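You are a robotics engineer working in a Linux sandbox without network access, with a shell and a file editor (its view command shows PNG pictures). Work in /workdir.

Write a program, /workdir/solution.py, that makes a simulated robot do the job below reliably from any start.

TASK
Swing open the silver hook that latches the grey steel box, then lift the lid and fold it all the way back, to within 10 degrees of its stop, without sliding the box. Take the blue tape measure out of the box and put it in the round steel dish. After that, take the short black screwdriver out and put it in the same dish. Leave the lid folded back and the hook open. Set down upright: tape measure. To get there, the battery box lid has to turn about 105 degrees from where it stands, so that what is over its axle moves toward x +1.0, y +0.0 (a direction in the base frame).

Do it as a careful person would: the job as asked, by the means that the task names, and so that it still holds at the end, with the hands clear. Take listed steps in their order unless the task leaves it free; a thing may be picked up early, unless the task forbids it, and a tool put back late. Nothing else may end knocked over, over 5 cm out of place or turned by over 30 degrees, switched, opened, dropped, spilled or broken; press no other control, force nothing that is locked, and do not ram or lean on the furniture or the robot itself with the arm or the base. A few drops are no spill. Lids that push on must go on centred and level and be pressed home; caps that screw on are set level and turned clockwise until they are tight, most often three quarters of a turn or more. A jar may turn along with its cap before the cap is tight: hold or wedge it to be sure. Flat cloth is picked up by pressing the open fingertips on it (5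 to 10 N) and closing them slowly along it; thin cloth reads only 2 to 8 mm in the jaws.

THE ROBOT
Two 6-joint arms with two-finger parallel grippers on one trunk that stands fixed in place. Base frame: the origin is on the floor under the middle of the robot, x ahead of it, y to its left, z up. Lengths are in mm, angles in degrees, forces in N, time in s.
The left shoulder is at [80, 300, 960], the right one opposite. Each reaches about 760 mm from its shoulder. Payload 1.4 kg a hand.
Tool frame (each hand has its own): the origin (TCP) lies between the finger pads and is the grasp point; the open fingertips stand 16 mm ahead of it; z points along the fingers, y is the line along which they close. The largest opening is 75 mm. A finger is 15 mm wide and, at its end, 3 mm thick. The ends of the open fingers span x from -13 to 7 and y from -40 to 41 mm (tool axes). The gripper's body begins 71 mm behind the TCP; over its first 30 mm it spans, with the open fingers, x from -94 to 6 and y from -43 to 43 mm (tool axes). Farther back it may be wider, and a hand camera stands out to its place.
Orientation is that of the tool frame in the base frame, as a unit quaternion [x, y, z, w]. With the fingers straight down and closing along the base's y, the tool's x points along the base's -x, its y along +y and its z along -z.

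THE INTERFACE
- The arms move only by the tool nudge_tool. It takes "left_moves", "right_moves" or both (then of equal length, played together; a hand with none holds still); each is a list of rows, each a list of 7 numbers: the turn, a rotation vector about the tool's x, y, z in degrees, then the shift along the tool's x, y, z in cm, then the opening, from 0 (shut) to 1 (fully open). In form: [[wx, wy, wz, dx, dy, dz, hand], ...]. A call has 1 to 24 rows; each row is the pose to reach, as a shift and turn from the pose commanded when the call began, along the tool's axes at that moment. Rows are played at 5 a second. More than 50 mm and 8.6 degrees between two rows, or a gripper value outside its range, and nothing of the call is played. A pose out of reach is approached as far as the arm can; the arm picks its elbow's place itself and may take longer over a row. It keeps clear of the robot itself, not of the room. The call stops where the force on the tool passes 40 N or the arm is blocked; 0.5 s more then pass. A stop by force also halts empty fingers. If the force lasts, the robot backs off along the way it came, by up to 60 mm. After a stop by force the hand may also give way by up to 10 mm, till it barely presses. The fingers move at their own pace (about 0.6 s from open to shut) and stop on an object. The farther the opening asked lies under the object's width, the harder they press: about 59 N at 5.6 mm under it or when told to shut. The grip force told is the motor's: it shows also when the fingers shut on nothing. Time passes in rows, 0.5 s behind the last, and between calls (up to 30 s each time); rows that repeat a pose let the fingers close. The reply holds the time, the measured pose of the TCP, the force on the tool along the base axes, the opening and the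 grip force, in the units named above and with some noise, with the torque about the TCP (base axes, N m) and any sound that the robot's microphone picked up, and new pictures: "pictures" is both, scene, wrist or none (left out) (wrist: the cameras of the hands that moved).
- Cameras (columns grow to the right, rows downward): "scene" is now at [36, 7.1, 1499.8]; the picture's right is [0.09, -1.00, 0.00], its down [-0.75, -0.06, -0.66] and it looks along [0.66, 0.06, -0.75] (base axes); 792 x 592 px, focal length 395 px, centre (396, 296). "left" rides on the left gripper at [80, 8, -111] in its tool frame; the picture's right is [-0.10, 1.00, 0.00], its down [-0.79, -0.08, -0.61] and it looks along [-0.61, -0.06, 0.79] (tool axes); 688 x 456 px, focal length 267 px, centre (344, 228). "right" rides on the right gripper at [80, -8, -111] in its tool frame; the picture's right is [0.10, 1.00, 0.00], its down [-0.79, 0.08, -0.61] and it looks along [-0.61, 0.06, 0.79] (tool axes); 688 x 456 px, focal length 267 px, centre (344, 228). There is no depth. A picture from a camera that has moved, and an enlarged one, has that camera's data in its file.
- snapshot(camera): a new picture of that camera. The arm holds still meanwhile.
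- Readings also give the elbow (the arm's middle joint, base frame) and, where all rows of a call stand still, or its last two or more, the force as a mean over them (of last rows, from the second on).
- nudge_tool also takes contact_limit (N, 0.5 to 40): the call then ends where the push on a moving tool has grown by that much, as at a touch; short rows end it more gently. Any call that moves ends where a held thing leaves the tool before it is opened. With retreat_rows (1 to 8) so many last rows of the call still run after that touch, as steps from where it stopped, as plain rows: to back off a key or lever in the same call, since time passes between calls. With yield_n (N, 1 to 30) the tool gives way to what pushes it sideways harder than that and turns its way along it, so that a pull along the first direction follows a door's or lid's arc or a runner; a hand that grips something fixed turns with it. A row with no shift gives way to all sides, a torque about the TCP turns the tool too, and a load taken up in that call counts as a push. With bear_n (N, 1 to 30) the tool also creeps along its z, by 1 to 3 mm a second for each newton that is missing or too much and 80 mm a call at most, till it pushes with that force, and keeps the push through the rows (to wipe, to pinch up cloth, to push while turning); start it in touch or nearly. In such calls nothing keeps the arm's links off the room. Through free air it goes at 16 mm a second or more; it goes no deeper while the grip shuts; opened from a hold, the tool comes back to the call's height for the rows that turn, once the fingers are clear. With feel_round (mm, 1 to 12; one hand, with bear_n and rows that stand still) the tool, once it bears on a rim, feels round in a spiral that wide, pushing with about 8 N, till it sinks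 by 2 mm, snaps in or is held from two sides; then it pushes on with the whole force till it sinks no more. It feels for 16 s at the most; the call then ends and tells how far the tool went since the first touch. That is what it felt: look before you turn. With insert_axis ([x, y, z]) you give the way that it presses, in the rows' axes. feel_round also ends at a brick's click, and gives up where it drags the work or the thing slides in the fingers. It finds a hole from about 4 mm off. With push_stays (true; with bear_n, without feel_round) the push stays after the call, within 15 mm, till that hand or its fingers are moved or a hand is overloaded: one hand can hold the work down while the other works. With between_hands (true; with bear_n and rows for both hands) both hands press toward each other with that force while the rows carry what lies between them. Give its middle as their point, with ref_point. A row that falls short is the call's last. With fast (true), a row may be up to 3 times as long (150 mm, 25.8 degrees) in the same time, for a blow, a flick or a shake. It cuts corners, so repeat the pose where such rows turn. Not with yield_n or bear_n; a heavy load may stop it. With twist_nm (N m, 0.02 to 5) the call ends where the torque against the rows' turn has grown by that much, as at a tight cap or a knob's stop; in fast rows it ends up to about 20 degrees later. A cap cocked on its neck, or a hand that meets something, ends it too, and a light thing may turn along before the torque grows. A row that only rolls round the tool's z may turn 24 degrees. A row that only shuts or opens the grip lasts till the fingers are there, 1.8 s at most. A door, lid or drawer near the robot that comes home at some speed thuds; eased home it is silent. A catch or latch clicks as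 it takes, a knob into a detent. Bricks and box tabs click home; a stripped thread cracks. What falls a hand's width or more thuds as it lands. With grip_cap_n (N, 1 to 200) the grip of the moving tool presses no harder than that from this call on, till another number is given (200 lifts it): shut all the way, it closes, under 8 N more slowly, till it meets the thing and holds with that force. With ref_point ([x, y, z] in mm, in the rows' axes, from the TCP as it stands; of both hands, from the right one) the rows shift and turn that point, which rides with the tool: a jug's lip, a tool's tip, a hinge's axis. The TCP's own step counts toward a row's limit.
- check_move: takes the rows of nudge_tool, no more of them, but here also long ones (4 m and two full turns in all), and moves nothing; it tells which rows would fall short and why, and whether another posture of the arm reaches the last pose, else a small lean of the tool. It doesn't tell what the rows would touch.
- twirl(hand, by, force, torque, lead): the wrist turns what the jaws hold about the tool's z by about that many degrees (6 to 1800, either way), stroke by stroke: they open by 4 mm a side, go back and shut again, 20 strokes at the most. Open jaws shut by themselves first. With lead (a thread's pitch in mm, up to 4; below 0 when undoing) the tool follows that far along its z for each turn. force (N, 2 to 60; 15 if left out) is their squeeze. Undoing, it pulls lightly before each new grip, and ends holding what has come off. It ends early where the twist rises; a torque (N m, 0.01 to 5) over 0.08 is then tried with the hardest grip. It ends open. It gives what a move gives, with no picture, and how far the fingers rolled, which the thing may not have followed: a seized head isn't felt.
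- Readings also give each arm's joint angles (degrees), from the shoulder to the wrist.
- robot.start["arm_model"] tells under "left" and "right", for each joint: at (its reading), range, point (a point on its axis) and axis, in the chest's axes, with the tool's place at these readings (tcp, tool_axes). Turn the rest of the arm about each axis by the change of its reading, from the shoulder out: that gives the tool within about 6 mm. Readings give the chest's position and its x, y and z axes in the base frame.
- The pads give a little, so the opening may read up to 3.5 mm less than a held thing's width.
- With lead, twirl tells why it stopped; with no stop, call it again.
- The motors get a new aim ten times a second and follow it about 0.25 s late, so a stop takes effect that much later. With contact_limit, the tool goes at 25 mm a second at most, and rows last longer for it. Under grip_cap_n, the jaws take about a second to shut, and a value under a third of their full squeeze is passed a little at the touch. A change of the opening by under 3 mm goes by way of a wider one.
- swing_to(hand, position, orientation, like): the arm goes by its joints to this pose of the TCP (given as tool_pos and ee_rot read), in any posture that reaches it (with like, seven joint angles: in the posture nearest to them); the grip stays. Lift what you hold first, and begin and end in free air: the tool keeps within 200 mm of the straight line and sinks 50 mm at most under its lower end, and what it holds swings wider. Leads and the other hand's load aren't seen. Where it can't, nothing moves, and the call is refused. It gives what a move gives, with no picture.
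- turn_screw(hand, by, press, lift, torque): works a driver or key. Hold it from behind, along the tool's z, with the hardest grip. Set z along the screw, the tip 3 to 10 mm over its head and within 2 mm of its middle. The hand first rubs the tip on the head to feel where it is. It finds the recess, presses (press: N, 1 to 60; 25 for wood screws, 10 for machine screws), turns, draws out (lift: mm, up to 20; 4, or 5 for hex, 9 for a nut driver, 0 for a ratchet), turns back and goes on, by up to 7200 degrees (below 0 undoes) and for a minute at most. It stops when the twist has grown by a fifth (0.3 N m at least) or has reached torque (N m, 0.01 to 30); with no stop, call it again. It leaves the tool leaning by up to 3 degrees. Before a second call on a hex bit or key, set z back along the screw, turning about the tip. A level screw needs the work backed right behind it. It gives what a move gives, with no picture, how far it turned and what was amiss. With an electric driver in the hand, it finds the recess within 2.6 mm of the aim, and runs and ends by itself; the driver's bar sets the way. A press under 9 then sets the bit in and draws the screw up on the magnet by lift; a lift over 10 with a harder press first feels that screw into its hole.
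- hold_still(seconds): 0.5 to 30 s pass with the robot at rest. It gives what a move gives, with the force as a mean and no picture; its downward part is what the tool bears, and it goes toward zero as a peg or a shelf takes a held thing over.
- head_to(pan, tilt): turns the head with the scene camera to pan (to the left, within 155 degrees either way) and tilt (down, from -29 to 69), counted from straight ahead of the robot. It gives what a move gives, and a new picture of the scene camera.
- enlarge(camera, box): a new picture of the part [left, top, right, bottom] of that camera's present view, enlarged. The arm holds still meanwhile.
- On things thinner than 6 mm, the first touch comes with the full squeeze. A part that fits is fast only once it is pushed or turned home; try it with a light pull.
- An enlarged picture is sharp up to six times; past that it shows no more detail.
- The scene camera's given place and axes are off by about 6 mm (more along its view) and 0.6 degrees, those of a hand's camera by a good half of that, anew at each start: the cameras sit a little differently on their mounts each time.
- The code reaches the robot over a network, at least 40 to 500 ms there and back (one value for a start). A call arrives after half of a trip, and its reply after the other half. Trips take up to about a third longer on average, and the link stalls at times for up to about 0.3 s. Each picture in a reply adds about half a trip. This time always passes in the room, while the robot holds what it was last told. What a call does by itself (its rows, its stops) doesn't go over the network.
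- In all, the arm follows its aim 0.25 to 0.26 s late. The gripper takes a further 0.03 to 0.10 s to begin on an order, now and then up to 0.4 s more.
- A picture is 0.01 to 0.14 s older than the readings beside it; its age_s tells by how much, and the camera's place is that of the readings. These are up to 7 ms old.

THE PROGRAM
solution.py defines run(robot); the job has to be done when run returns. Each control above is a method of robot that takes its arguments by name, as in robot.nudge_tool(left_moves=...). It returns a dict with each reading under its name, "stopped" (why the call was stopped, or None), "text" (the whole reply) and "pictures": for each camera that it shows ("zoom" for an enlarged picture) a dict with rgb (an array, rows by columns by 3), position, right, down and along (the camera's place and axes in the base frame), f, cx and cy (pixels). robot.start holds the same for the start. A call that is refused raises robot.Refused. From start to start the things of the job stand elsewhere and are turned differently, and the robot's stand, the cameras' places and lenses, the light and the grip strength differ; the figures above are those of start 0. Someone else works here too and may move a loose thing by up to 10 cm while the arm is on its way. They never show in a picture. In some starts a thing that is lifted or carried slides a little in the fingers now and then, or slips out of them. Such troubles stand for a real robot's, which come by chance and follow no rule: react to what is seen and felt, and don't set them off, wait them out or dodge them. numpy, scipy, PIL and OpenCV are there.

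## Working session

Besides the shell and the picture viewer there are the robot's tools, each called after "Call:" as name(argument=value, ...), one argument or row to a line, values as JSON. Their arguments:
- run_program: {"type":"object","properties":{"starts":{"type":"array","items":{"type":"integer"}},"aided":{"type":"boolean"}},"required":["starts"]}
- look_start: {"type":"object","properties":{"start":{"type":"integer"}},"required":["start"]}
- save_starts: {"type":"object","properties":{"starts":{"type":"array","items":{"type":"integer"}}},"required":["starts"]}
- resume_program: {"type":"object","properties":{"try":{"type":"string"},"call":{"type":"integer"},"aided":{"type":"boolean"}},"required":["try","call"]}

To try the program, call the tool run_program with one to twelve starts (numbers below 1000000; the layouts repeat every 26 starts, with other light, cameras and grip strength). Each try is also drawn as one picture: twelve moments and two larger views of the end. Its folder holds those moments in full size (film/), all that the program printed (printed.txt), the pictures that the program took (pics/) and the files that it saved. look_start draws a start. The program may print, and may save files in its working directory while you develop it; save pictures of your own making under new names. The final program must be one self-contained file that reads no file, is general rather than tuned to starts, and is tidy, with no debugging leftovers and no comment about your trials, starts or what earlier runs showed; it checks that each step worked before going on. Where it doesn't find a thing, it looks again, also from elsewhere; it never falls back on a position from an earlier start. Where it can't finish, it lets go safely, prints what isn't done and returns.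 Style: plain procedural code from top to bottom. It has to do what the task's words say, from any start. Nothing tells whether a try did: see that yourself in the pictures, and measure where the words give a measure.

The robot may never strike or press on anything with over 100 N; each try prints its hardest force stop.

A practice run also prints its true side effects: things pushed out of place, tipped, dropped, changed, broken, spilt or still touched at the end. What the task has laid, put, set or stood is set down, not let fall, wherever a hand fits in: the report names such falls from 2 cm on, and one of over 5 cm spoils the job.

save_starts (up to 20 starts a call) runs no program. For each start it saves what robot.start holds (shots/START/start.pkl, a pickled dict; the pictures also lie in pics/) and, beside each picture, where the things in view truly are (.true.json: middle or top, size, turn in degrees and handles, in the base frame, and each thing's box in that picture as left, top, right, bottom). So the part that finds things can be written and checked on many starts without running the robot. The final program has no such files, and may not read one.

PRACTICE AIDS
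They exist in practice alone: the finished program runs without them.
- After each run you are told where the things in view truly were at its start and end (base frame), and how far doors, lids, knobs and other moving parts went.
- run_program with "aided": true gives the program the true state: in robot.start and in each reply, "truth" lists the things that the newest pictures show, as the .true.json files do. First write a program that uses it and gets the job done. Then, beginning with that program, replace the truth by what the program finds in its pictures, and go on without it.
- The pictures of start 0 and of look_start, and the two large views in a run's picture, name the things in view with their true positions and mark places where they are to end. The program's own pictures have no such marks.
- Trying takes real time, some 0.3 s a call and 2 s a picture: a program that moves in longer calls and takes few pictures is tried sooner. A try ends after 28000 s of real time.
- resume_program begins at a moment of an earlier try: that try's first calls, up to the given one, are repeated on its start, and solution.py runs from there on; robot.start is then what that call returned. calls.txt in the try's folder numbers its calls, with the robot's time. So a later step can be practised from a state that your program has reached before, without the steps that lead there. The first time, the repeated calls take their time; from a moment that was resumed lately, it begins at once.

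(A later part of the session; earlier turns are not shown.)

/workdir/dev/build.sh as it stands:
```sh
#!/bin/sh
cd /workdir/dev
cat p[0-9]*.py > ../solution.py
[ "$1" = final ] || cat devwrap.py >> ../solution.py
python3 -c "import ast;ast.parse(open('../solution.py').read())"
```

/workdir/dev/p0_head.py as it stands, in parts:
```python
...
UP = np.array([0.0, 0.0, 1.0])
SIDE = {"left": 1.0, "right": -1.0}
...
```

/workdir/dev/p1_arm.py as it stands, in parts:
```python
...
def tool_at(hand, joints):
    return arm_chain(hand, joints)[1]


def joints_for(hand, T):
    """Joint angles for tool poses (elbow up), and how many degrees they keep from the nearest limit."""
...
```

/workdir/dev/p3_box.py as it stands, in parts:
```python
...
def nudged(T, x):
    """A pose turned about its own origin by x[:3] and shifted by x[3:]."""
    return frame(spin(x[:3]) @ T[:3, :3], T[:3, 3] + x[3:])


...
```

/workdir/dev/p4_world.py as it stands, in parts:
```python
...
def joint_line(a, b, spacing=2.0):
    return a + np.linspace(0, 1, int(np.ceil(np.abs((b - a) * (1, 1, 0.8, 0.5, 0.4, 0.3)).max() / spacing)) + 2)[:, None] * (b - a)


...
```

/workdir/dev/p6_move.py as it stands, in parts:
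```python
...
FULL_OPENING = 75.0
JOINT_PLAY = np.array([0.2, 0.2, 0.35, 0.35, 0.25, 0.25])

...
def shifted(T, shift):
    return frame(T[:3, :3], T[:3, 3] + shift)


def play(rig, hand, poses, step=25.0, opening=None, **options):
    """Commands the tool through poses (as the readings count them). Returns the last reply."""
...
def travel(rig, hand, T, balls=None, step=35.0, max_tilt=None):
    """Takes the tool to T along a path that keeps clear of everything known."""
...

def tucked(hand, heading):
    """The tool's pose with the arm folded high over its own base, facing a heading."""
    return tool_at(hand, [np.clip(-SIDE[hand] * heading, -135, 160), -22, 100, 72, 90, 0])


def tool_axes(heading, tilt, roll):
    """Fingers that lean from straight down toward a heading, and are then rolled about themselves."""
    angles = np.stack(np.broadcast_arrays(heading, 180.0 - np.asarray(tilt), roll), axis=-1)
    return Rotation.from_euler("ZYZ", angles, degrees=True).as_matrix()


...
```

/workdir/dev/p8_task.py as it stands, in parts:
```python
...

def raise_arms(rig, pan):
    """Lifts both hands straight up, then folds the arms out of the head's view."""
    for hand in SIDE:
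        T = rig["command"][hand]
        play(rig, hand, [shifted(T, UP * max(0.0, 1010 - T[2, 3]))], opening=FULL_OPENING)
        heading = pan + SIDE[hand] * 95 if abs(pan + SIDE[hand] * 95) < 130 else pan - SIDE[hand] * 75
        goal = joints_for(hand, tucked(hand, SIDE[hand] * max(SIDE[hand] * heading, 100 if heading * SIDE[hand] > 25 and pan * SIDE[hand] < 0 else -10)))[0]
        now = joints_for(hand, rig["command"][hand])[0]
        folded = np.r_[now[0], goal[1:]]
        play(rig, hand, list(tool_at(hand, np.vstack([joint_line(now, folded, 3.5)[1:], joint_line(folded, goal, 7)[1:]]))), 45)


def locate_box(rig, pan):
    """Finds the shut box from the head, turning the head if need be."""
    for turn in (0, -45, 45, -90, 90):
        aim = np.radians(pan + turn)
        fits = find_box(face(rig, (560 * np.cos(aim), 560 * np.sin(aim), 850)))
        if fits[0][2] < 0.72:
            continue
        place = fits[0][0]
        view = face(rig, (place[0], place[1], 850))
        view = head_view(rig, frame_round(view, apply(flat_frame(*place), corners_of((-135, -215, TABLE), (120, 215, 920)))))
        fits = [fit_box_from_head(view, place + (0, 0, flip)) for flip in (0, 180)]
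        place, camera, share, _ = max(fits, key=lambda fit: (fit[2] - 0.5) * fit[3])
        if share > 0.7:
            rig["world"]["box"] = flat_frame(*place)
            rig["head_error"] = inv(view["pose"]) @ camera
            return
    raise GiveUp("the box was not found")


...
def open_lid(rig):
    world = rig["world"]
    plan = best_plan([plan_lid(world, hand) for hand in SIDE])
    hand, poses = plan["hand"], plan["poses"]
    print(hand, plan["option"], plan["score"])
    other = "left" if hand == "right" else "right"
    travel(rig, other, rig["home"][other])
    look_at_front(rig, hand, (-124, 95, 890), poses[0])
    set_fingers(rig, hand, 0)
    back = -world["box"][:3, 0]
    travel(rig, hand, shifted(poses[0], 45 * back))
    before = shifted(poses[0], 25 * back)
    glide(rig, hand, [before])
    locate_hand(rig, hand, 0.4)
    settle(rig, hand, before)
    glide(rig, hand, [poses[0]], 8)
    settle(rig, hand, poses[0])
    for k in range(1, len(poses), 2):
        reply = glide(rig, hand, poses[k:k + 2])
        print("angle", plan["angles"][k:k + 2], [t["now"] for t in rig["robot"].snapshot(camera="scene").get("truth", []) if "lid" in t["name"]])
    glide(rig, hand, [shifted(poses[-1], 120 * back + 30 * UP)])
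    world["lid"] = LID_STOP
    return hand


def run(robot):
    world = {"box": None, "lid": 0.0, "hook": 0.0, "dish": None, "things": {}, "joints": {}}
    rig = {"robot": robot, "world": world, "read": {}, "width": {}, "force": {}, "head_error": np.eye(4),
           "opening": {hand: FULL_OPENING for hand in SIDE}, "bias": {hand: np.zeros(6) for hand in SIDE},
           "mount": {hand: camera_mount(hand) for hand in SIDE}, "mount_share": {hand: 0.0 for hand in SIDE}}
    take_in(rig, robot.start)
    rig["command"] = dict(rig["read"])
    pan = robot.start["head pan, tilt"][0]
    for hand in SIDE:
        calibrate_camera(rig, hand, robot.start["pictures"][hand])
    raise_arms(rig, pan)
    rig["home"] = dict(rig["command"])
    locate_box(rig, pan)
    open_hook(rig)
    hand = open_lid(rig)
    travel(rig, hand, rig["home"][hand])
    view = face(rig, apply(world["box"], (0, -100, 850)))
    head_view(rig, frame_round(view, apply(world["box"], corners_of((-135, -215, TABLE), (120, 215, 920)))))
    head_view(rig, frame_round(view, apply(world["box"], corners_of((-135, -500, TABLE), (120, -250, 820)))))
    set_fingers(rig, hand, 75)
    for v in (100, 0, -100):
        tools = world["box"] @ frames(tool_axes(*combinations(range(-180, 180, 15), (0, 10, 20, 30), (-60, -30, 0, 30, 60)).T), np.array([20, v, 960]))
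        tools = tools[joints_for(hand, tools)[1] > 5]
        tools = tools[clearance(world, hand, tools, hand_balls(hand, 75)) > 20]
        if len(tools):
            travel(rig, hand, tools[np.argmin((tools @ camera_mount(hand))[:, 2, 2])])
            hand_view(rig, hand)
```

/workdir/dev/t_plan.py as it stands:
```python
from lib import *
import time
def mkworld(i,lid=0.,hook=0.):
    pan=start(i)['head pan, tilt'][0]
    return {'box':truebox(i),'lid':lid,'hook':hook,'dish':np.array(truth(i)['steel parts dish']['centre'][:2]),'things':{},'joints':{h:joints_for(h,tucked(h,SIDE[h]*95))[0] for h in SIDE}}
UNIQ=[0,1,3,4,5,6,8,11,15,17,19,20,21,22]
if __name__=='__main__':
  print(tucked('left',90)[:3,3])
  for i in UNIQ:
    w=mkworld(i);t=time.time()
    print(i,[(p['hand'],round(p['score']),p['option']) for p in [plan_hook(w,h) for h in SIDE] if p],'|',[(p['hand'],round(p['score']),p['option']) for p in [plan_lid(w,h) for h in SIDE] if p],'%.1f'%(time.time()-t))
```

```bash
cd /workdir/dev; python3 - <<'E'
import re
s=open('p6_move.py').read()
s=s.replace('''    return Rotation.from_euler("ZYZ", angles, degrees=True).as_matrix()''','''    return Rotation.from_euler("ZYZ", angles.reshape(-1, 3), degrees=True).as_matrix().reshape(angles.shape + (3,))''')
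a=s.index('def tucked');b=s.index('def tool_axes')
s=s[:a]+'''def park(rig, hand):
    """Folds an arm out to its side, clear of the work and of the head's view."""
    if np.abs(rig["world"]["joints"][hand] - PARKED).max() > 5:
        travel(rig, hand, nudged(tool_at(hand, PARKED), rig["bias"][hand]), step=45)


'''+s[b:]
s=s.replace('JOINT_PLAY =','PARKED = np.array([-120.0, 8.0, 80.0, 78.0, 90.0, 0.0])\nJOINT_PLAY =')
open('p6_move.py','w').write(s)
s=open('p8_task.py').read()
a=s.index('def raise_arms');b=s.index('def locate_box')
s=s[:a]+'''def raise_arms(rig):
    """Lifts both hands straight up, then swings the arms out of the head's view."""
    for hand in SIDE:
        T = rig["command"][hand]
        play(rig, hand, [shifted(T, UP * max(0.0, 1010 - T[2, 3]))], opening=FULL_OPENING)
        now = joints_for(hand, rig["command"][hand])[0]
        play(rig, hand, list(tool_at(hand, joint_line(now, PARKED, 5)[1:])), 45)


'''+s[b:]
s=s.replace('raise_arms(rig, pan)','raise_arms(rig)').replace('    rig["home"] = dict(rig["command"])\n','').replace('travel(rig, other, rig["home"][other])','park(rig, other)').replace('travel(rig, hand, rig["home"][hand])','park(rig, hand)')
open('p8_task.py','w').write(s)
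s=open('t_plan.py').read()
s=s.replace("joints_for(h,tucked(h,SIDE[h]*95))[0]","PARKED").replace("tucked('left',90)[:3,3]","tool_at('left',PARKED)[:3,3],joints_for('left',tool_at('left',PARKED))")
open('t_plan.py','w').write(s)
E
./build.sh; python3 t_plan.py | sed 's/array//g'
```

```text
[ -97.47  572.75 1046.14] (([-120.,    8.,   80.,   78.,   90.,   -0.]), np.float64(9.999999999999986))
0 [('left', 25, ([ 0., 55., 20.])), ('right', 24, ([10., 65., 40.]))] | [('left', 15, ([-10.,  70., -90.,   0.,  95.])), ('right', -127, ([ 0., 80., 90., 30., 95.]))] 1.7
1 [('left', 26, ([-10.,  65.,  20.])), ('right', 25, ([10., 75., 20.]))] | [('left', 15, ([  0.,  70.,  90., -15.,  95.])), ('right', 14, ([ 20.,  80., -90.,  15.,  95.]))] 1.7
3 [('left', 27, ([ 0., 65., 20.])), ('right', 27, ([ 0., 65., 20.]))] | [('left', 19, ([ 0., 80., 90.,  0., 95.])), ('right', -29, ([ 0., 80., 90., 15., 95.]))] 1.7
4 [('left', 27, ([ 0., 65., 20.])), ('right', 18, ([ 40.,  55., -20.]))] | [('left', 15, ([ 0., 80., 90.,  0., 95.])), ('right', 8, ([50., 90., 90., 30., 95.]))] 1.6
5 [('left', 24, ([-20.,  65.,  20.])), ('right', 21, ([-30.,  55.,  20.]))] | [('left', 15, ([-20.,  80., -90.,   0.,  95.])), ('right', 16, ([  0.,  70., -90.,   0.,  95.]))] 1.6
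6 [('left', 13, ([-40.,  55.,  60.])), ('right', 21, ([ 20.,  55., -20.]))] | [('left', -12, ([-50.,  70.,  90., -60.,  80.])), ('right', 13, ([-20.,  70., -90.,   0.,  95.]))] 1.4
8 [('left', 20, ([-20.,  55.,  20.])), ('right', 27, ([ 0., 65., 20.]))] | [('left', 0, ([-50.,  70.,  90., -60.,  95.])), ('right', 17, ([  0.,  70., -90.,   0.,  95.]))] 1.6
11 [('left', 27, ([ 0., 65., 20.])), ('right', 19, ([ 20.,  55., -20.]))] | [('left', 17, ([ 0., 70., 90.,  0., 95.])), ('right', 6, ([50., 80., 90., 30., 95.]))] 1.6
15 [('left', 27, ([ 0., 65., 20.])), ('right', 20, ([ 30.,  55., -20.]))] | [('left', -27, ([ 0., 80., 90.,  0., 95.])), ('right', 8, ([50., 80., 90., 30., 95.]))] 1.4
17 [('left', 27, ([ 0., 65., 20.])), ('right', 27, ([ 0., 65., 20.]))] | [('left', 17, ([  0.,  70., -90.,   0.,  95.])), ('right', -74, ([ 0., 80., 90., 15., 95.]))] 1.4
19 [('left', 26, ([-10.,  65.,  20.])), ('right', 26, ([ 0., 55., 20.]))] | [('left', 16, ([-10.,  80., -90.,   0.,  95.])), ('right', 17, ([  0.,  70., -90.,   0.,  95.]))] 1.4
20 [('right', 9, ([ 50.,  55., -20.]))] | [('left', -420, ([50., 90., 90., 45., 95.])), ('right', -17, ([ 50.,  70., -90.,  60.,  80.]))] 1.2
21 [('left', 23, ([ 0., 55., 20.])), ('right', 27, ([ 0., 65., 20.]))] | [('left', 0, ([-30.,  70.,  90., -45.,  95.])), ('right', -61, ([ 0., 80., 90.,  0., 95.]))] 1.8
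22 [('left', 27, ([ 0., 65., 20.])), ('right', 19, ([ 10.,  55., -20.]))] | [('left', -15, ([ 0., 80., 90.,  0., 95.])), ('right', 7, ([ 50.,  80., -90.,  30.,  95.]))] 1.7
```

Call:
run_program(
  starts=[1],
  aided=true,
)

```text
start 1: the program ran to its end; ended at 126 s after 84 calls; force stops 0; side effects: none; picture: runs/006_start1/film.png
truly, at the start (base frame, mm): battery box hook middle [401.0, -7.0, 880.0], turned to 0.0 degrees (shut 0.0, open 70.0); battery box lid middle [508.0, 1.0, 904.0], turned to -0.0 degrees (shut 0.0, open 105.0); steel parts dish middle [514.0, -420.0, 781.0], turned -12.0 degrees; sanding block middle [480.0, 350.0, 775.0], turned -90.0 degrees; marker pen middle [668.0, -340.0, 769.0], turned -87.0 degrees; 4 mm hex key middle [680.0, 185.0, 762.0], turned -70.0 degrees; steel battery box middle [510.0, 0.0, 821.0], turned -90.0 degrees; grey propeller middle [722.0, -350.0, 765.0], turned -84.0 degrees; orange propeller middle [782.0, -345.0, 765.0], turned -94.0 degrees; big battery middle [780.0, 420.0, 781.0], turned 148.0 degrees; small battery middle [735.0, 70.0, 778.0], turned 178.0 degrees; cell checker middle [732.0, -60.0, 773.0], turned -82.0 degrees; logger's USB plug middle [807.0, 201.0, 764.0], turned 96.0 degrees; spinner nut middle [752.0, 561.0, 874.0], turned -134.0 degrees; black propeller middle [761.0, 553.0, 874.0], turned -134.0 degrees; motor bell middle [777.0, 537.0, 874.0], turned to 0.0 degrees (shut 0.0, open 360.0)
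truly, at the end (base frame, mm): battery box hook middle [401.0, -25.0, 861.0], turned to 60.3 degrees (shut 0.0, open 70.0); battery box lid middle [658.0, 1.0, 980.0], turned to 105.0 degrees (shut 0.0, open 105.0); tape measure middle [499.0, -50.0, 797.0], turned -90.0 degrees; dish top [514.0, -420.0, 774.0], turned -12.0 degrees; stubby screwdriver middle [500.0, 60.0, 780.0], turned -90.0 degrees; steel parts dish middle [514.0, -420.0, 781.0], turned -12.0 degrees; steel battery box middle [510.0, 0.0, 821.0], turned -90.0 degrees; sanding block middle [480.0, 350.0, 775.0], turned -90.0 degrees; marker pen middle [668.0, -340.0, 769.0], turned -87.0 degrees; grey propeller middle [722.0, -350.0, 765.0], turned -84.0 degrees
truly, parts that move: battery box hook turns from 0 (shut) to 70 (open) degrees: 0 at the start, 0 to 60.3 on the way, 60.3 at the end; battery box lid turns from 0 (shut) to 105 (open) degrees: -0 at the start, -0 to 105 on the way, 105 at the end; motor bell turns from 0 (shut) to 360 (open) degrees: 0 at the start, 0 to 0 on the way, 0 at the end
left [  0.  70.  90. -15.  95.] 15.219644565664694
angle [1. 4.] [1.1]
angle [ 7. 10.] [6.0]
angle [13. 16.] [11.4]
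angle [19. 22.] [16.2]
angle [25. 28.] [22.8]
angle [31. 34.] [28.6]
angle [37. 40.] [35.7]
angle [43. 46.] [42.6]
angle [49. 52.] [49.2]
angle [55. 58.] [55.5]
angle [61. 64.] [61.7]
angle [67. 70.] [68.1]
angle [73. 76.] [74.8]
angle [79. 82.] [80.5]
angle [85. 88.] [105.0]
angle [91. 94.] [105.0]
angle [ 97. 100.] [105.0]
```

```bash
cd /workdir/runs/006_start1; grep -v "free_path\|_view\| face" log.txt | cut -c1-165; ls pics/*.png | tail -8 | tr '\n' ' '
```

```text
[0 0s]   fit calibrate_camera [ 0.1 -0.  -0.1  3.5  0.7 -2.7] share 0.97 n 78 se [0.2 0.3 0.3 0.5 0.8 0.8]
[0 0s]   fit calibrate_camera [ 0.  -0.1 -0.1 -3.4  0.8  3.4] share 0.99 n 78 se [0.2 0.3 0.3 0.5 0.8 0.7]
[1 2s] raise_arms<run l at [ 396.3  299.7 1008.4] lag [-1.4  0.4 -1.6] F [-7.6 -0.9 -4.2] w 75.0 0.0 
[3 9s] raise_arms<run l at [ -96.6  572.7 1042.2] lag [ 0.9 -0.  -3.9] F [-3.3  4.5  3.3] w 75.0 0.0 
[4 11s] raise_arms<run r at [ 394.6 -300.7 1006.5] lag [-3.2  0.4 -3.5] F [-7.  -0.7 -4.4] w 75.1 0.1 
[6 17s] raise_arms<run r at [-100.6 -570.4 1043.9] lag [-3.1  2.3 -2.2] F [ 0.1 -0.8 -0.6] w 75.1 0.0 
[7 18s]   fit fit_box_from_head [504.8  -4.   -0.8  -0.3   0.4  -0.    0.8  -0.2  -2.4] share 0.96 n 340 se [4.1 5.7 0.5 0.3 0.2 0.5 3.7 3.8 1.6]
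[7 18s]   fit fit_box_from_head [ 504.5   -3.7 -180.8   -0.2    0.4   -0.     0.9   -0.2   -2.1] share 0.95 n 292 se [4.1 5.7 0.5 0.3 0.2 0.5 3.7 3.8 1.6]
[7 18s]   fit fit_box_from_head [504.4  -2.5 179.1  -0.1   0.4  -0.1   0.9   0.4  -2.1] share 0.95 n 292 se [4.1 5.7 0.5 0.3 0.2 0.5 3.7 3.8 1.6]
[7 18s]   fit fit_box_from_head [504.8  -2.8  -0.9  -0.2   0.4  -0.1   0.8   0.4  -2.4] share 0.95 n 340 se [4.1 5.7 0.5 0.3 0.2 0.5 3.7 3.8 1.6]
[7 18s]   fit fit_box_from_head [543.2 -94.8  89.2   0.1  -0.1   0.1  -1.3   0.8  -1.4] share 0.41 n 248 se [4.5 6.1 0.6 0.4 0.2 0.5 3.7 3.8 3. ]
[7 18s]   fit fit_box_from_head [544.1 -94.  -88.8  -0.   -0.1   0.   -1.5   0.6  -0.1] share 0.40 n 249 se [4.5 6.2 0.6 0.4 0.2 0.5 3.7 3.8 3.1]
[9 25s]   fit fit_box_from_head [505.   -5.3  -0.7  -0.3   0.2   0.   -0.    0.2  -3.8] share 0.96 n 340 se [3.8 5.1 0.5 0.1 0.1 0.5 3.7 3.8 0.6]
[9 25s]   fit fit_box_from_head [504.9  -5.3 179.3  -0.3   0.2   0.   -0.    0.2  -3.7] share 0.93 n 292 se [3.8 5.1 0.5 0.1 0.1 0.5 3.7 3.8 0.6]
[9 25s]   plan_hook {'hand': 'left', 'score': np.float64(25.6), 'option': array([-10.,  65.,  20.])} cpu 0.4
[9 25s]   plan_hook {'hand': 'right', 'score': np.float64(24.3), 'option': array([10., 75., 20.])} cpu 0.3
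[10 28s] set_fingers<look_at_front l at [-609.1  569.7 1042.2] lag [ 0.3 -1.  -3.9] F [-1.4  2.1  1.1] w 75.0 0.0 
[12 37s] travel<look_at_front l at [-164.7  -12.9  885.8] lag [ 4.3 -2.9  5.8] F [0.2 1.1 2.7] w 75.0 0.2 
[13 37s]   fit locate_hand [ 4.4 -2.8 -5.6 -9.4  2.9 -8. ] share 0.96 n 223 se [0.1 0.1 0.2 0.3 0.5 0.2]
[13 37s]   hook_angle [4.4 0.7] cpu 0.6
[14 40s] set_fingers<open_hook l at [-175.4   -8.5  875.4] lag [ 3.  -1.3  3.4] F [-0.6  0.8  1.8] w 0.1 38.0 
[15 43s] travel<open_hook l at [-176.2    7.2  887.3] lag [-0.  -2.7  6.3] F [-1.1 -0.3  2.2] w 0.1 37.7 
[16 44s] glide<open_hook l at [-154.2   14.7  880.9] lag [-2.8  4.7 -0.1] F [-2.8  3.6  0.9] w 0.1 38.0 
[17 44s]   fit locate_hand [ 6.3 -1.6 -4.5 -6.2  0.7 -7.8] share 0.97 n 172 se [0.1 0.4 0.1 0.6 0.4 0.5]
[18 45s] settle<open_hook l at [-153.1   11.6  877.4] lag [-1.7  1.2 -3.8] F [ 2.  -4.6 -0.9] w 0.1 38.0 
[19 46s] settle<open_hook l at [-152.    10.7  878.8] lag [-3.   4.1 -8. ] F [ 0.2 -0.4 -3.3] w 0.1 37.8 
[20 47s] settle<open_hook l at [-151.8   10.1  881. ] lag [-2.   3.1 -5.8] F [ 0.8 -0.9 -2.3] w 0.1 37.4 
[21 48s] glide<open_hook l at [-133.    12.   881.1] lag [-1.8  2.1  0.2] F [-2.5  2.9  1.1] w 0.1 37.7 
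[22 49s] settle<open_hook l at [-130.4    9.8  881.3] lag [-1.2  0.7  1.1] F [-1.2  1.2  0.8] w 0.1 37.4 
[23 54s] glide<open_hook l at [-129.3  -21.5  869.1] lag [ 1.9 10.4  2.1] F [-1.7  5.   1.9] w 0.1 37.7 
[24 56s] glide<open_hook l at [-175.2  -34.3  872.1] lag [ 1.  -2.4 -2.9] F [ 3.3 -2.7 -3.3] w 0.1 37.9 
[25 57s] set_fingers<look_at_front l at [-176.2  -32.6  871.5] lag [-0.  -0.7 -3.5] F [ 1.6 -3.5 -1.2] w 74.8 0.0 
[26 61s] travel<look_at_front l at [-166.9  -13.3  886.7] lag [ 2.1 -3.3  6.7] F [-0.5  0.7  1.7] w 74.8 0.0 
[27 61s]   fit locate_hand [  4.5  -3.9  -5.8 -13.3   1.7  -8.9] share 0.93 n 230 se [0.1 0.1 0.2 0.4 0.5 0.2]
[27 61s]   hook_angle [68.1  0.6] cpu 0.6
[27 61s]   plan_lid {'hand': 'left', 'score': np.float64(15.2), 'option': array([  0.,  70.,  90., -15.,  95.])} cpu 0.3
[27 61s]   plan_lid {'hand': 'right', 'score': np.float64(14.2), 'option': array([ 20.,  80., -90.,  15.,  95.])} cpu 0.3
[28 64s] set_fingers<look_at_front l at [-174.   -12.1  885.4] lag [ 2.2 -3.1  6.5] F [-0.4 -0.1  0.3] w 74.8 0.0 
[29 67s] travel<look_at_front l at [-195.6   93.4  892.9] lag [-1.6 -1.6  2.9] F [ 0.8 -2.8  2.5] w 74.8 0.1 
[30 67s]   fit locate_hand [ 3.7  1.3 -5.9 -4.2  0.6 -2.3] share 0.97 n 230 se [0.1 0.2 0.2 0.5 0.5 0.4]
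[31 69s] set_fingers<open_lid l at [-186.7   94.   897.4] lag [-1.9  0.   0.8] F [-1.1 -0.3  0.9] w 0.1 37.7 
[32 72s] travel<open_lid l at [-167.7   92.5  895.7] lag [ 0.6 -2.5  0.6] F [-1.3  0.2  1.6] w 0.1 38.0 
[33 73s] glide<open_lid l at [-149.8   96.3  894.8] lag [-1.4  1.3 -0.3] F [-2.8  1.9  1.1] w 0.1 37.6 
[34 73s]   fit locate_hand [ 6.6  1.4 -3.7  0.8 -5.2 -0.7] share 0.98 n 197 se [0.1 0.1 0.2 0.4 0.5 0.3]
[35 75s] settle<open_lid l at [-147.3   94.9  892.3] lag [ 0.8 -1.3 -2.8] F [-0.2 -3.2  0.6] w 0.1 38.4 
[36 76s] settle<open_lid l at [-148.5   94.4  894.3] lag [ 1.7 -1.9 -3.3] F [ 1.1 -2.2 -2.1] w 0.1 37.7 
[37 77s] glide<open_lid l at [-124.7   96.8  895.1] lag [-1.3  1.8  0. ] F [-3.1  2.6  2.8] w 0.1 37.6 
[38 78s] settle<open_lid l at [-123.    94.6  895.6] lag [-1.   2.   0.4] F [-1.5  1.3  1.7] w 0.1 38.0 
[39 79s] glide<open_lid l at [-122.9   96.5  903. ] lag [ -1.2   1.4 -13.8] F [ 1.6 -2.7 -7.2] w 0.1 37.5 
[41 80s] glide<open_lid l at [-120.5   97.4  921.7] lag [ -2.7   1.9 -16.3] F [ 1.3 -3.5 -5.7] w 0.1 37.7 
[43 82s] glide<open_lid l at [-116.1   98.   941.1] lag [ -4.4   2.3 -17.5] F [-1.6 -1.1 -0.3] w 0.1 37.3 
[45 83s] glide<open_lid l at [-109.6   98.7  957.9] lag [ -6.3   2.7 -20.6] F [-6.5  1.3 -1.7] w 0.1 37.9 
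[47 84s] glide<open_lid l at [-98.8  98.9 980.3] lag [ -5.9   2.6 -17.1] F [-2.  -0.2 -6.1] w 0.1 37.6 
[49 86s] glide<open_lid l at [-85.4  99.4 996.4] lag [ -5.    2.8 -18.7] F [-3.4  0.4 -7.1] w 0.1 37.9 
[51 87s] glide<open_lid l at [ -71.    99.7 1015.9] lag [ -4.8   2.9 -15.5] F [-4.4  2.3 -2.5] w 0.1 37.7 
[53 88s] glide<open_lid l at [ -55.4   98.7 1034.2] lag [ -5.2   1.6 -11.9] F [-5.3  2.  -1.6] w 0.1 38.2 
[55 90s] glide<open_lid l at [ -37.2   98.5 1048.8] lag [ -4.4   1.1 -10.2] F [-4.   0.6  2.3] w 0.1 37.6 
[57 91s] glide<open_lid l at [ -18.4   98.8 1061.1] lag [-4.4  1.1 -8.9] F [-6.7  4.1 -1.1] w 0.1 37.8 
[59 92s] glide<open_lid l at [   1.4   98.9 1071.3] lag [-4.5  1.  -7.7] F [-4.5  2.3 -0.5] w 0.1 37.7 
[61 94s] glide<open_lid l at [  22.4   99.2 1080.1] lag [-4.3  0.9 -5.8] F [-1.8 -0.7 -0.7] w 0.1 37.9 
[63 95s] glide<open_lid l at [  45.7   99.7 1087.2] lag [-2.5  1.1 -3.4] F [-3.8  2.   2.9] w 0.1 37.5 
[65 96s] glide<open_lid l at [  66.   100.8 1090.6] lag [-4.2  2.  -2.3] F [-5.2  2.5  1.2] w 0.1 37.9 
[67 98s] glide<open_lid l at [  87.8  102.5 1092.3] lag [-4.4  3.4 -0.7] F [-3.9  1.5  1.1] w 0.1 37.9 
[69 99s] glide<open_lid l at [ 111.2  101.3 1094.7] lag [-3.1  2.2  3.6] F [-7.5  4.1  0.9] w 0.1 37.3 
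[71 100s] glide<open_lid l at [ 131.8  100.5 1092.9] lag [-4.1  1.4  5.8] F [-4.5  2.3  0.1] w 0.1 38.0 
[73 103s] glide<open_lid l at [  21.    98.  1112.2] lag [ 5.1 -1.2 -4.9] F [ 6.8 -4.  -1.4] w 0.1 38.3 
[75 111s] travel<park l at [-611.2  565.6 1043.1] lag [-2.6  0.  -2.3] F [ 1.2 -1.8 -1.8] w 0.1 37.8 
[79 115s] set_fingers<run l at [-611.   565.8 1043.3] lag [-2.4  0.2 -2.1] F [ 0.2 -0.7 -2.2] w 75.0 0.0 
[81 124s] travel<run l at [ 16.1 104.6 959.2] lag [-3.9  4.6 -0.8] F [-4.9  1.4 -0.7] w 75.0 0.1 
[83 125s] travel<run l at [ 18.3   0.1 958. ] lag [-1.7  0.1 -2. ] F [-3.   3.5  0.2] w 75.0 0.1 
[84 125s] end cpu 16
pics/078_scene.png pics/080_scene.png pics/082_scene.png pics/087_scene.png pics/088_zoom.png pics/089_zoom.png pics/094_left.png pics/096_left.png 
```

```bash
cd /workdir; ls dev runs; wc -l dev/p*.py; cat dev/p0_head.py dev/p1_arm.py
```

```text
dev:
build.sh
devwrap.py
fing.py
fing2.py
handviz.py
handviz2.py
kin_probe.py
lib.py
mont.py
p0_head.py
p1_arm.py
p2_vis.py
p3_box.py
p4_world.py
p5_scene.py
p6_move.py
p7_look.py
p8_task.py
rect.py
t_fit.py
t_kin.py
t_plan.py
t_plate.py
t_rect2.py
t_scene.py
util.py

runs:
003_start1
004_start1
005_start5
006_start1
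   82 dev/p0_head.py
   92 dev/p1_arm.py
  163 dev/p2_vis.py
   56 dev/p3_box.py
  159 dev/p4_world.py
   76 dev/p5_scene.py
  123 dev/p6_move.py
   80 dev/p7_look.py
  192 dev/p8_task.py
 1023 total
"""Unlatch and open the steel box, then move the tape measure and the screwdriver to the dish.

Lengths are in mm and angles in degrees. The box frame has its origin on the floor under the
middle of the box; u runs from the front to the hinges, v to the left and z up.
"""
import cv2
import numpy as np
from scipy import ndimage
from scipy.spatial.transform import Rotation

TABLE = 760.0
RIM = 883.0
LID_TOP = 908.0
HINGE = np.array([102.0, 0.0, 884.0])
HOOK_PIVOT = np.array([-106.0, 0.0, 855.0])
LID_STOP = 105.0
HOOK_STOP = 70.0
UP = np.array([0.0, 0.0, 1.0])
SIDE = {"left": 1.0, "right": -1.0}
RANDOM = np.random.default_rng(0)


class GiveUp(Exception):
    """A step cannot be finished."""


# ---------------------------------------------------------------- geometry

def frame(rotation=None, origin=(0, 0, 0)):
    T = np.eye(4)
    if rotation is not None:
        T[:3, :3] = rotation
    T[:3, 3] = origin
    return T


def spin(vector):
    """Rotation matrix of a rotation vector in degrees."""
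    return Rotation.from_rotvec(np.asarray(vector, float), degrees=True).as_matrix()


def spin_of(matrix):
    return Rotation.from_matrix(matrix).as_rotvec(degrees=True)


def turn_about(point, vector):
    R = spin(vector)
    return frame(R, point - R @ point)


def apply(T, points):
    return np.asarray(points, float) @ T[:3, :3].T + T[:3, 3]


def inv(T):
    return frame(T[:3, :3].T, -T[:3, :3].T @ T[:3, 3])


def norm(vectors):
    return np.linalg.norm(vectors, axis=-1)


def unit(vectors):
    vectors = np.asarray(vectors, float)
    return vectors / (norm(vectors)[..., None] + 1e-12)


def wrap(angle, period=360.0):
    return (angle + period / 2) % period - period / 2


def flat_frame(x, y, yaw, z=0.0):
    return frame(spin([0, 0, yaw]), (x, y, z))


def lid_frame(angle):
    return turn_about(HINGE, [0, angle, 0])


def hook_frame(angle):
    return turn_about(HOOK_PIVOT, [angle, 0, 0])


# ---------------------------------------------------------------- the arms' kinematics and shape

BASE_Y, BASE_X, SHOULDER_R, SHOULDER_Z = 300.0, 60.0, 20.0, 960.0
UPPER_ARM, FOREARM, FOREARM_BEND, WRIST_LINK = 264.0, np.hypot(245.0, 60.0), np.arctan2(60.0, 245.0), 74.0
WRIST_IN_TOOL = np.array([-44.0, 0.0, -166.3])
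JOINT_LOW = np.array([-148.0, -88.0, 2.0, -88.0, 2.0, -118.0])
JOINT_HIGH = np.array([173.0, 118.0, 175.0, 88.0, 178.0, 118.0])


def arm_chain(hand, joints):
    """Shoulder, elbow, wrist pitch joint and wrist centre, and the tool's pose, for rows of joint angles."""
    q = np.radians(np.asarray(joints, float))
    side = SIDE[hand]
    heading = -side * q[..., 0]
    zero = np.zeros_like(heading)
    out = np.stack([np.cos(heading), np.sin(heading), zero], axis=-1)
    across = np.stack([-np.sin(heading), np.cos(heading), zero], axis=-1)

    def leaning(angle):
        return np.sin(angle)[..., None] * out + np.cos(angle)[..., None] * UP

    shoulder = np.array([BASE_X, side * BASE_Y, SHOULDER_Z]) + SHOULDER_R * out
    elbow = shoulder + UPPER_ARM * leaning(q[..., 1])
    pitch_joint = elbow + FOREARM * leaning(q[..., 1] + q[..., 2] - FOREARM_BEND)
    pitch = q[..., 1] + q[..., 2] + q[..., 3]
    wrist = pitch_joint + WRIST_LINK * leaning(pitch)
    yaw, roll = (side * (q[..., 4] - np.pi / 2))[..., None], (-side * q[..., 5])[..., None]
    z = np.cos(yaw) * leaning(pitch) + np.sin(yaw) * across
    x = leaning(pitch + np.pi / 2)
    x = np.cos(roll) * x + np.sin(roll) * np.cross(z, x)
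    T = np.zeros(heading.shape + (4, 4))
    T[..., :3, :3] = np.stack([x, np.cross(z, x), z], axis=-1)
    T[..., :3, 3] = wrist - T[..., :3, :3] @ WRIST_IN_TOOL
    T[..., 3, 3] = 1
    return np.stack([shoulder, elbow, pitch_joint, wrist], axis=-2), T


def tool_at(hand, joints):
    return arm_chain(hand, joints)[1]


def joints_for(hand, T):
    """Joint angles for tool poses (elbow up), and how many degrees they keep from the nearest limit."""
    side = SIDE[hand]
    x, z = T[..., :3, 0], T[..., :3, 2]
    wrist = T[..., :3, 3] + T[..., :3, :3] @ WRIST_IN_TOOL - (BASE_X, side * BASE_Y, SHOULDER_Z)
    heading = np.arctan2(wrist[..., 1], wrist[..., 0])
    zero = np.zeros_like(heading)
    out = np.stack([np.cos(heading), np.sin(heading), zero], axis=-1)
    across = np.stack([-np.sin(heading), np.cos(heading), zero], axis=-1)
    pitch = wrap(np.arctan2((z * out).sum(axis=-1), z[..., 2]) - 2.0, 2 * np.pi) + 2.0
    yaw = np.arcsin(np.clip((z * across).sum(axis=-1), -1, 1))
    level_x = np.cos(pitch)[..., None] * out - np.sin(pitch)[..., None] * UP
    roll = np.arctan2((x * np.cross(z, level_x)).sum(axis=-1), (x * level_x).sum(axis=-1))
    r = np.hypot(wrist[..., 0], wrist[..., 1]) - SHOULDER_R - WRIST_LINK * np.sin(pitch)
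    h = wrist[..., 2] - WRIST_LINK * np.cos(pitch)
    cosine = (r * r + h * h - UPPER_ARM ** 2 - FOREARM ** 2) / (2 * UPPER_ARM * FOREARM)
    bend = np.arccos(np.clip(cosine, -1, 1))
    lift = np.arctan2(r, h) - np.arctan2(FOREARM * np.sin(bend), UPPER_ARM + FOREARM * np.cos(bend))
    elbow = bend + FOREARM_BEND
    q = np.degrees(np.stack([-side * heading, lift, elbow, pitch - lift - elbow, side * yaw + np.pi / 2, -side * roll], axis=-1))
    room = np.minimum(q - JOINT_LOW, JOINT_HIGH - q).min(axis=-1)
    room = np.minimum(room, np.where(cosine < 1, np.degrees(bend) - 12, -12 - 100 * (cosine - 1)))
    room = np.minimum(room, 70 - np.degrees(np.abs(yaw)))
    return q, np.minimum(room, (np.hypot(wrist[..., 0], wrist[..., 1]) - 90) / 3)


# Cuts through a finger: z, its far end in x, and its thickness.
FINGER_CUTS = [(16, -9, 3), (0, -21, 5), (-13, -35, 7), (-30, -58, 15), (-38, -92, 19), (-47, -92, 22), (-68, -92, 24)]


def corners_of(low, high):
    return np.array([(x, y, z) for x in (low[0], high[0]) for y in (low[1], high[1]) for z in (low[2], high[2])], float)


def hand_pieces(opening):
    """Convex pieces of the gripper in its tool frame."""
    pieces = [corners_of((-94, -44, -90), (7, 44, -60)), corners_of((-74, -30, -200), (-14, 30, -90))]
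    for side in (1, -1):
        cuts = [[(x, side * (opening / 2 + y), z) for x in (far, 7) for y in (0, thick)] for z, far, thick in FINGER_CUTS]
        pieces += [np.array(a + b, float) for a, b in zip(cuts, cuts[1:])]
    return pieces


def camera_mount(hand):
    """The nominal pose of a hand's camera in its tool frame."""
    side = SIDE[hand]
    right, along = np.array([-0.0976 * side, 0.9952, 0.0]), np.array([-0.6091, -0.0597 * side, 0.7909])
    axes = Rotation.from_matrix(np.array([right, np.cross(along, right), along]).T).as_matrix()
    return frame(axes, (80.4, 7.9 * side, -110.7))
```

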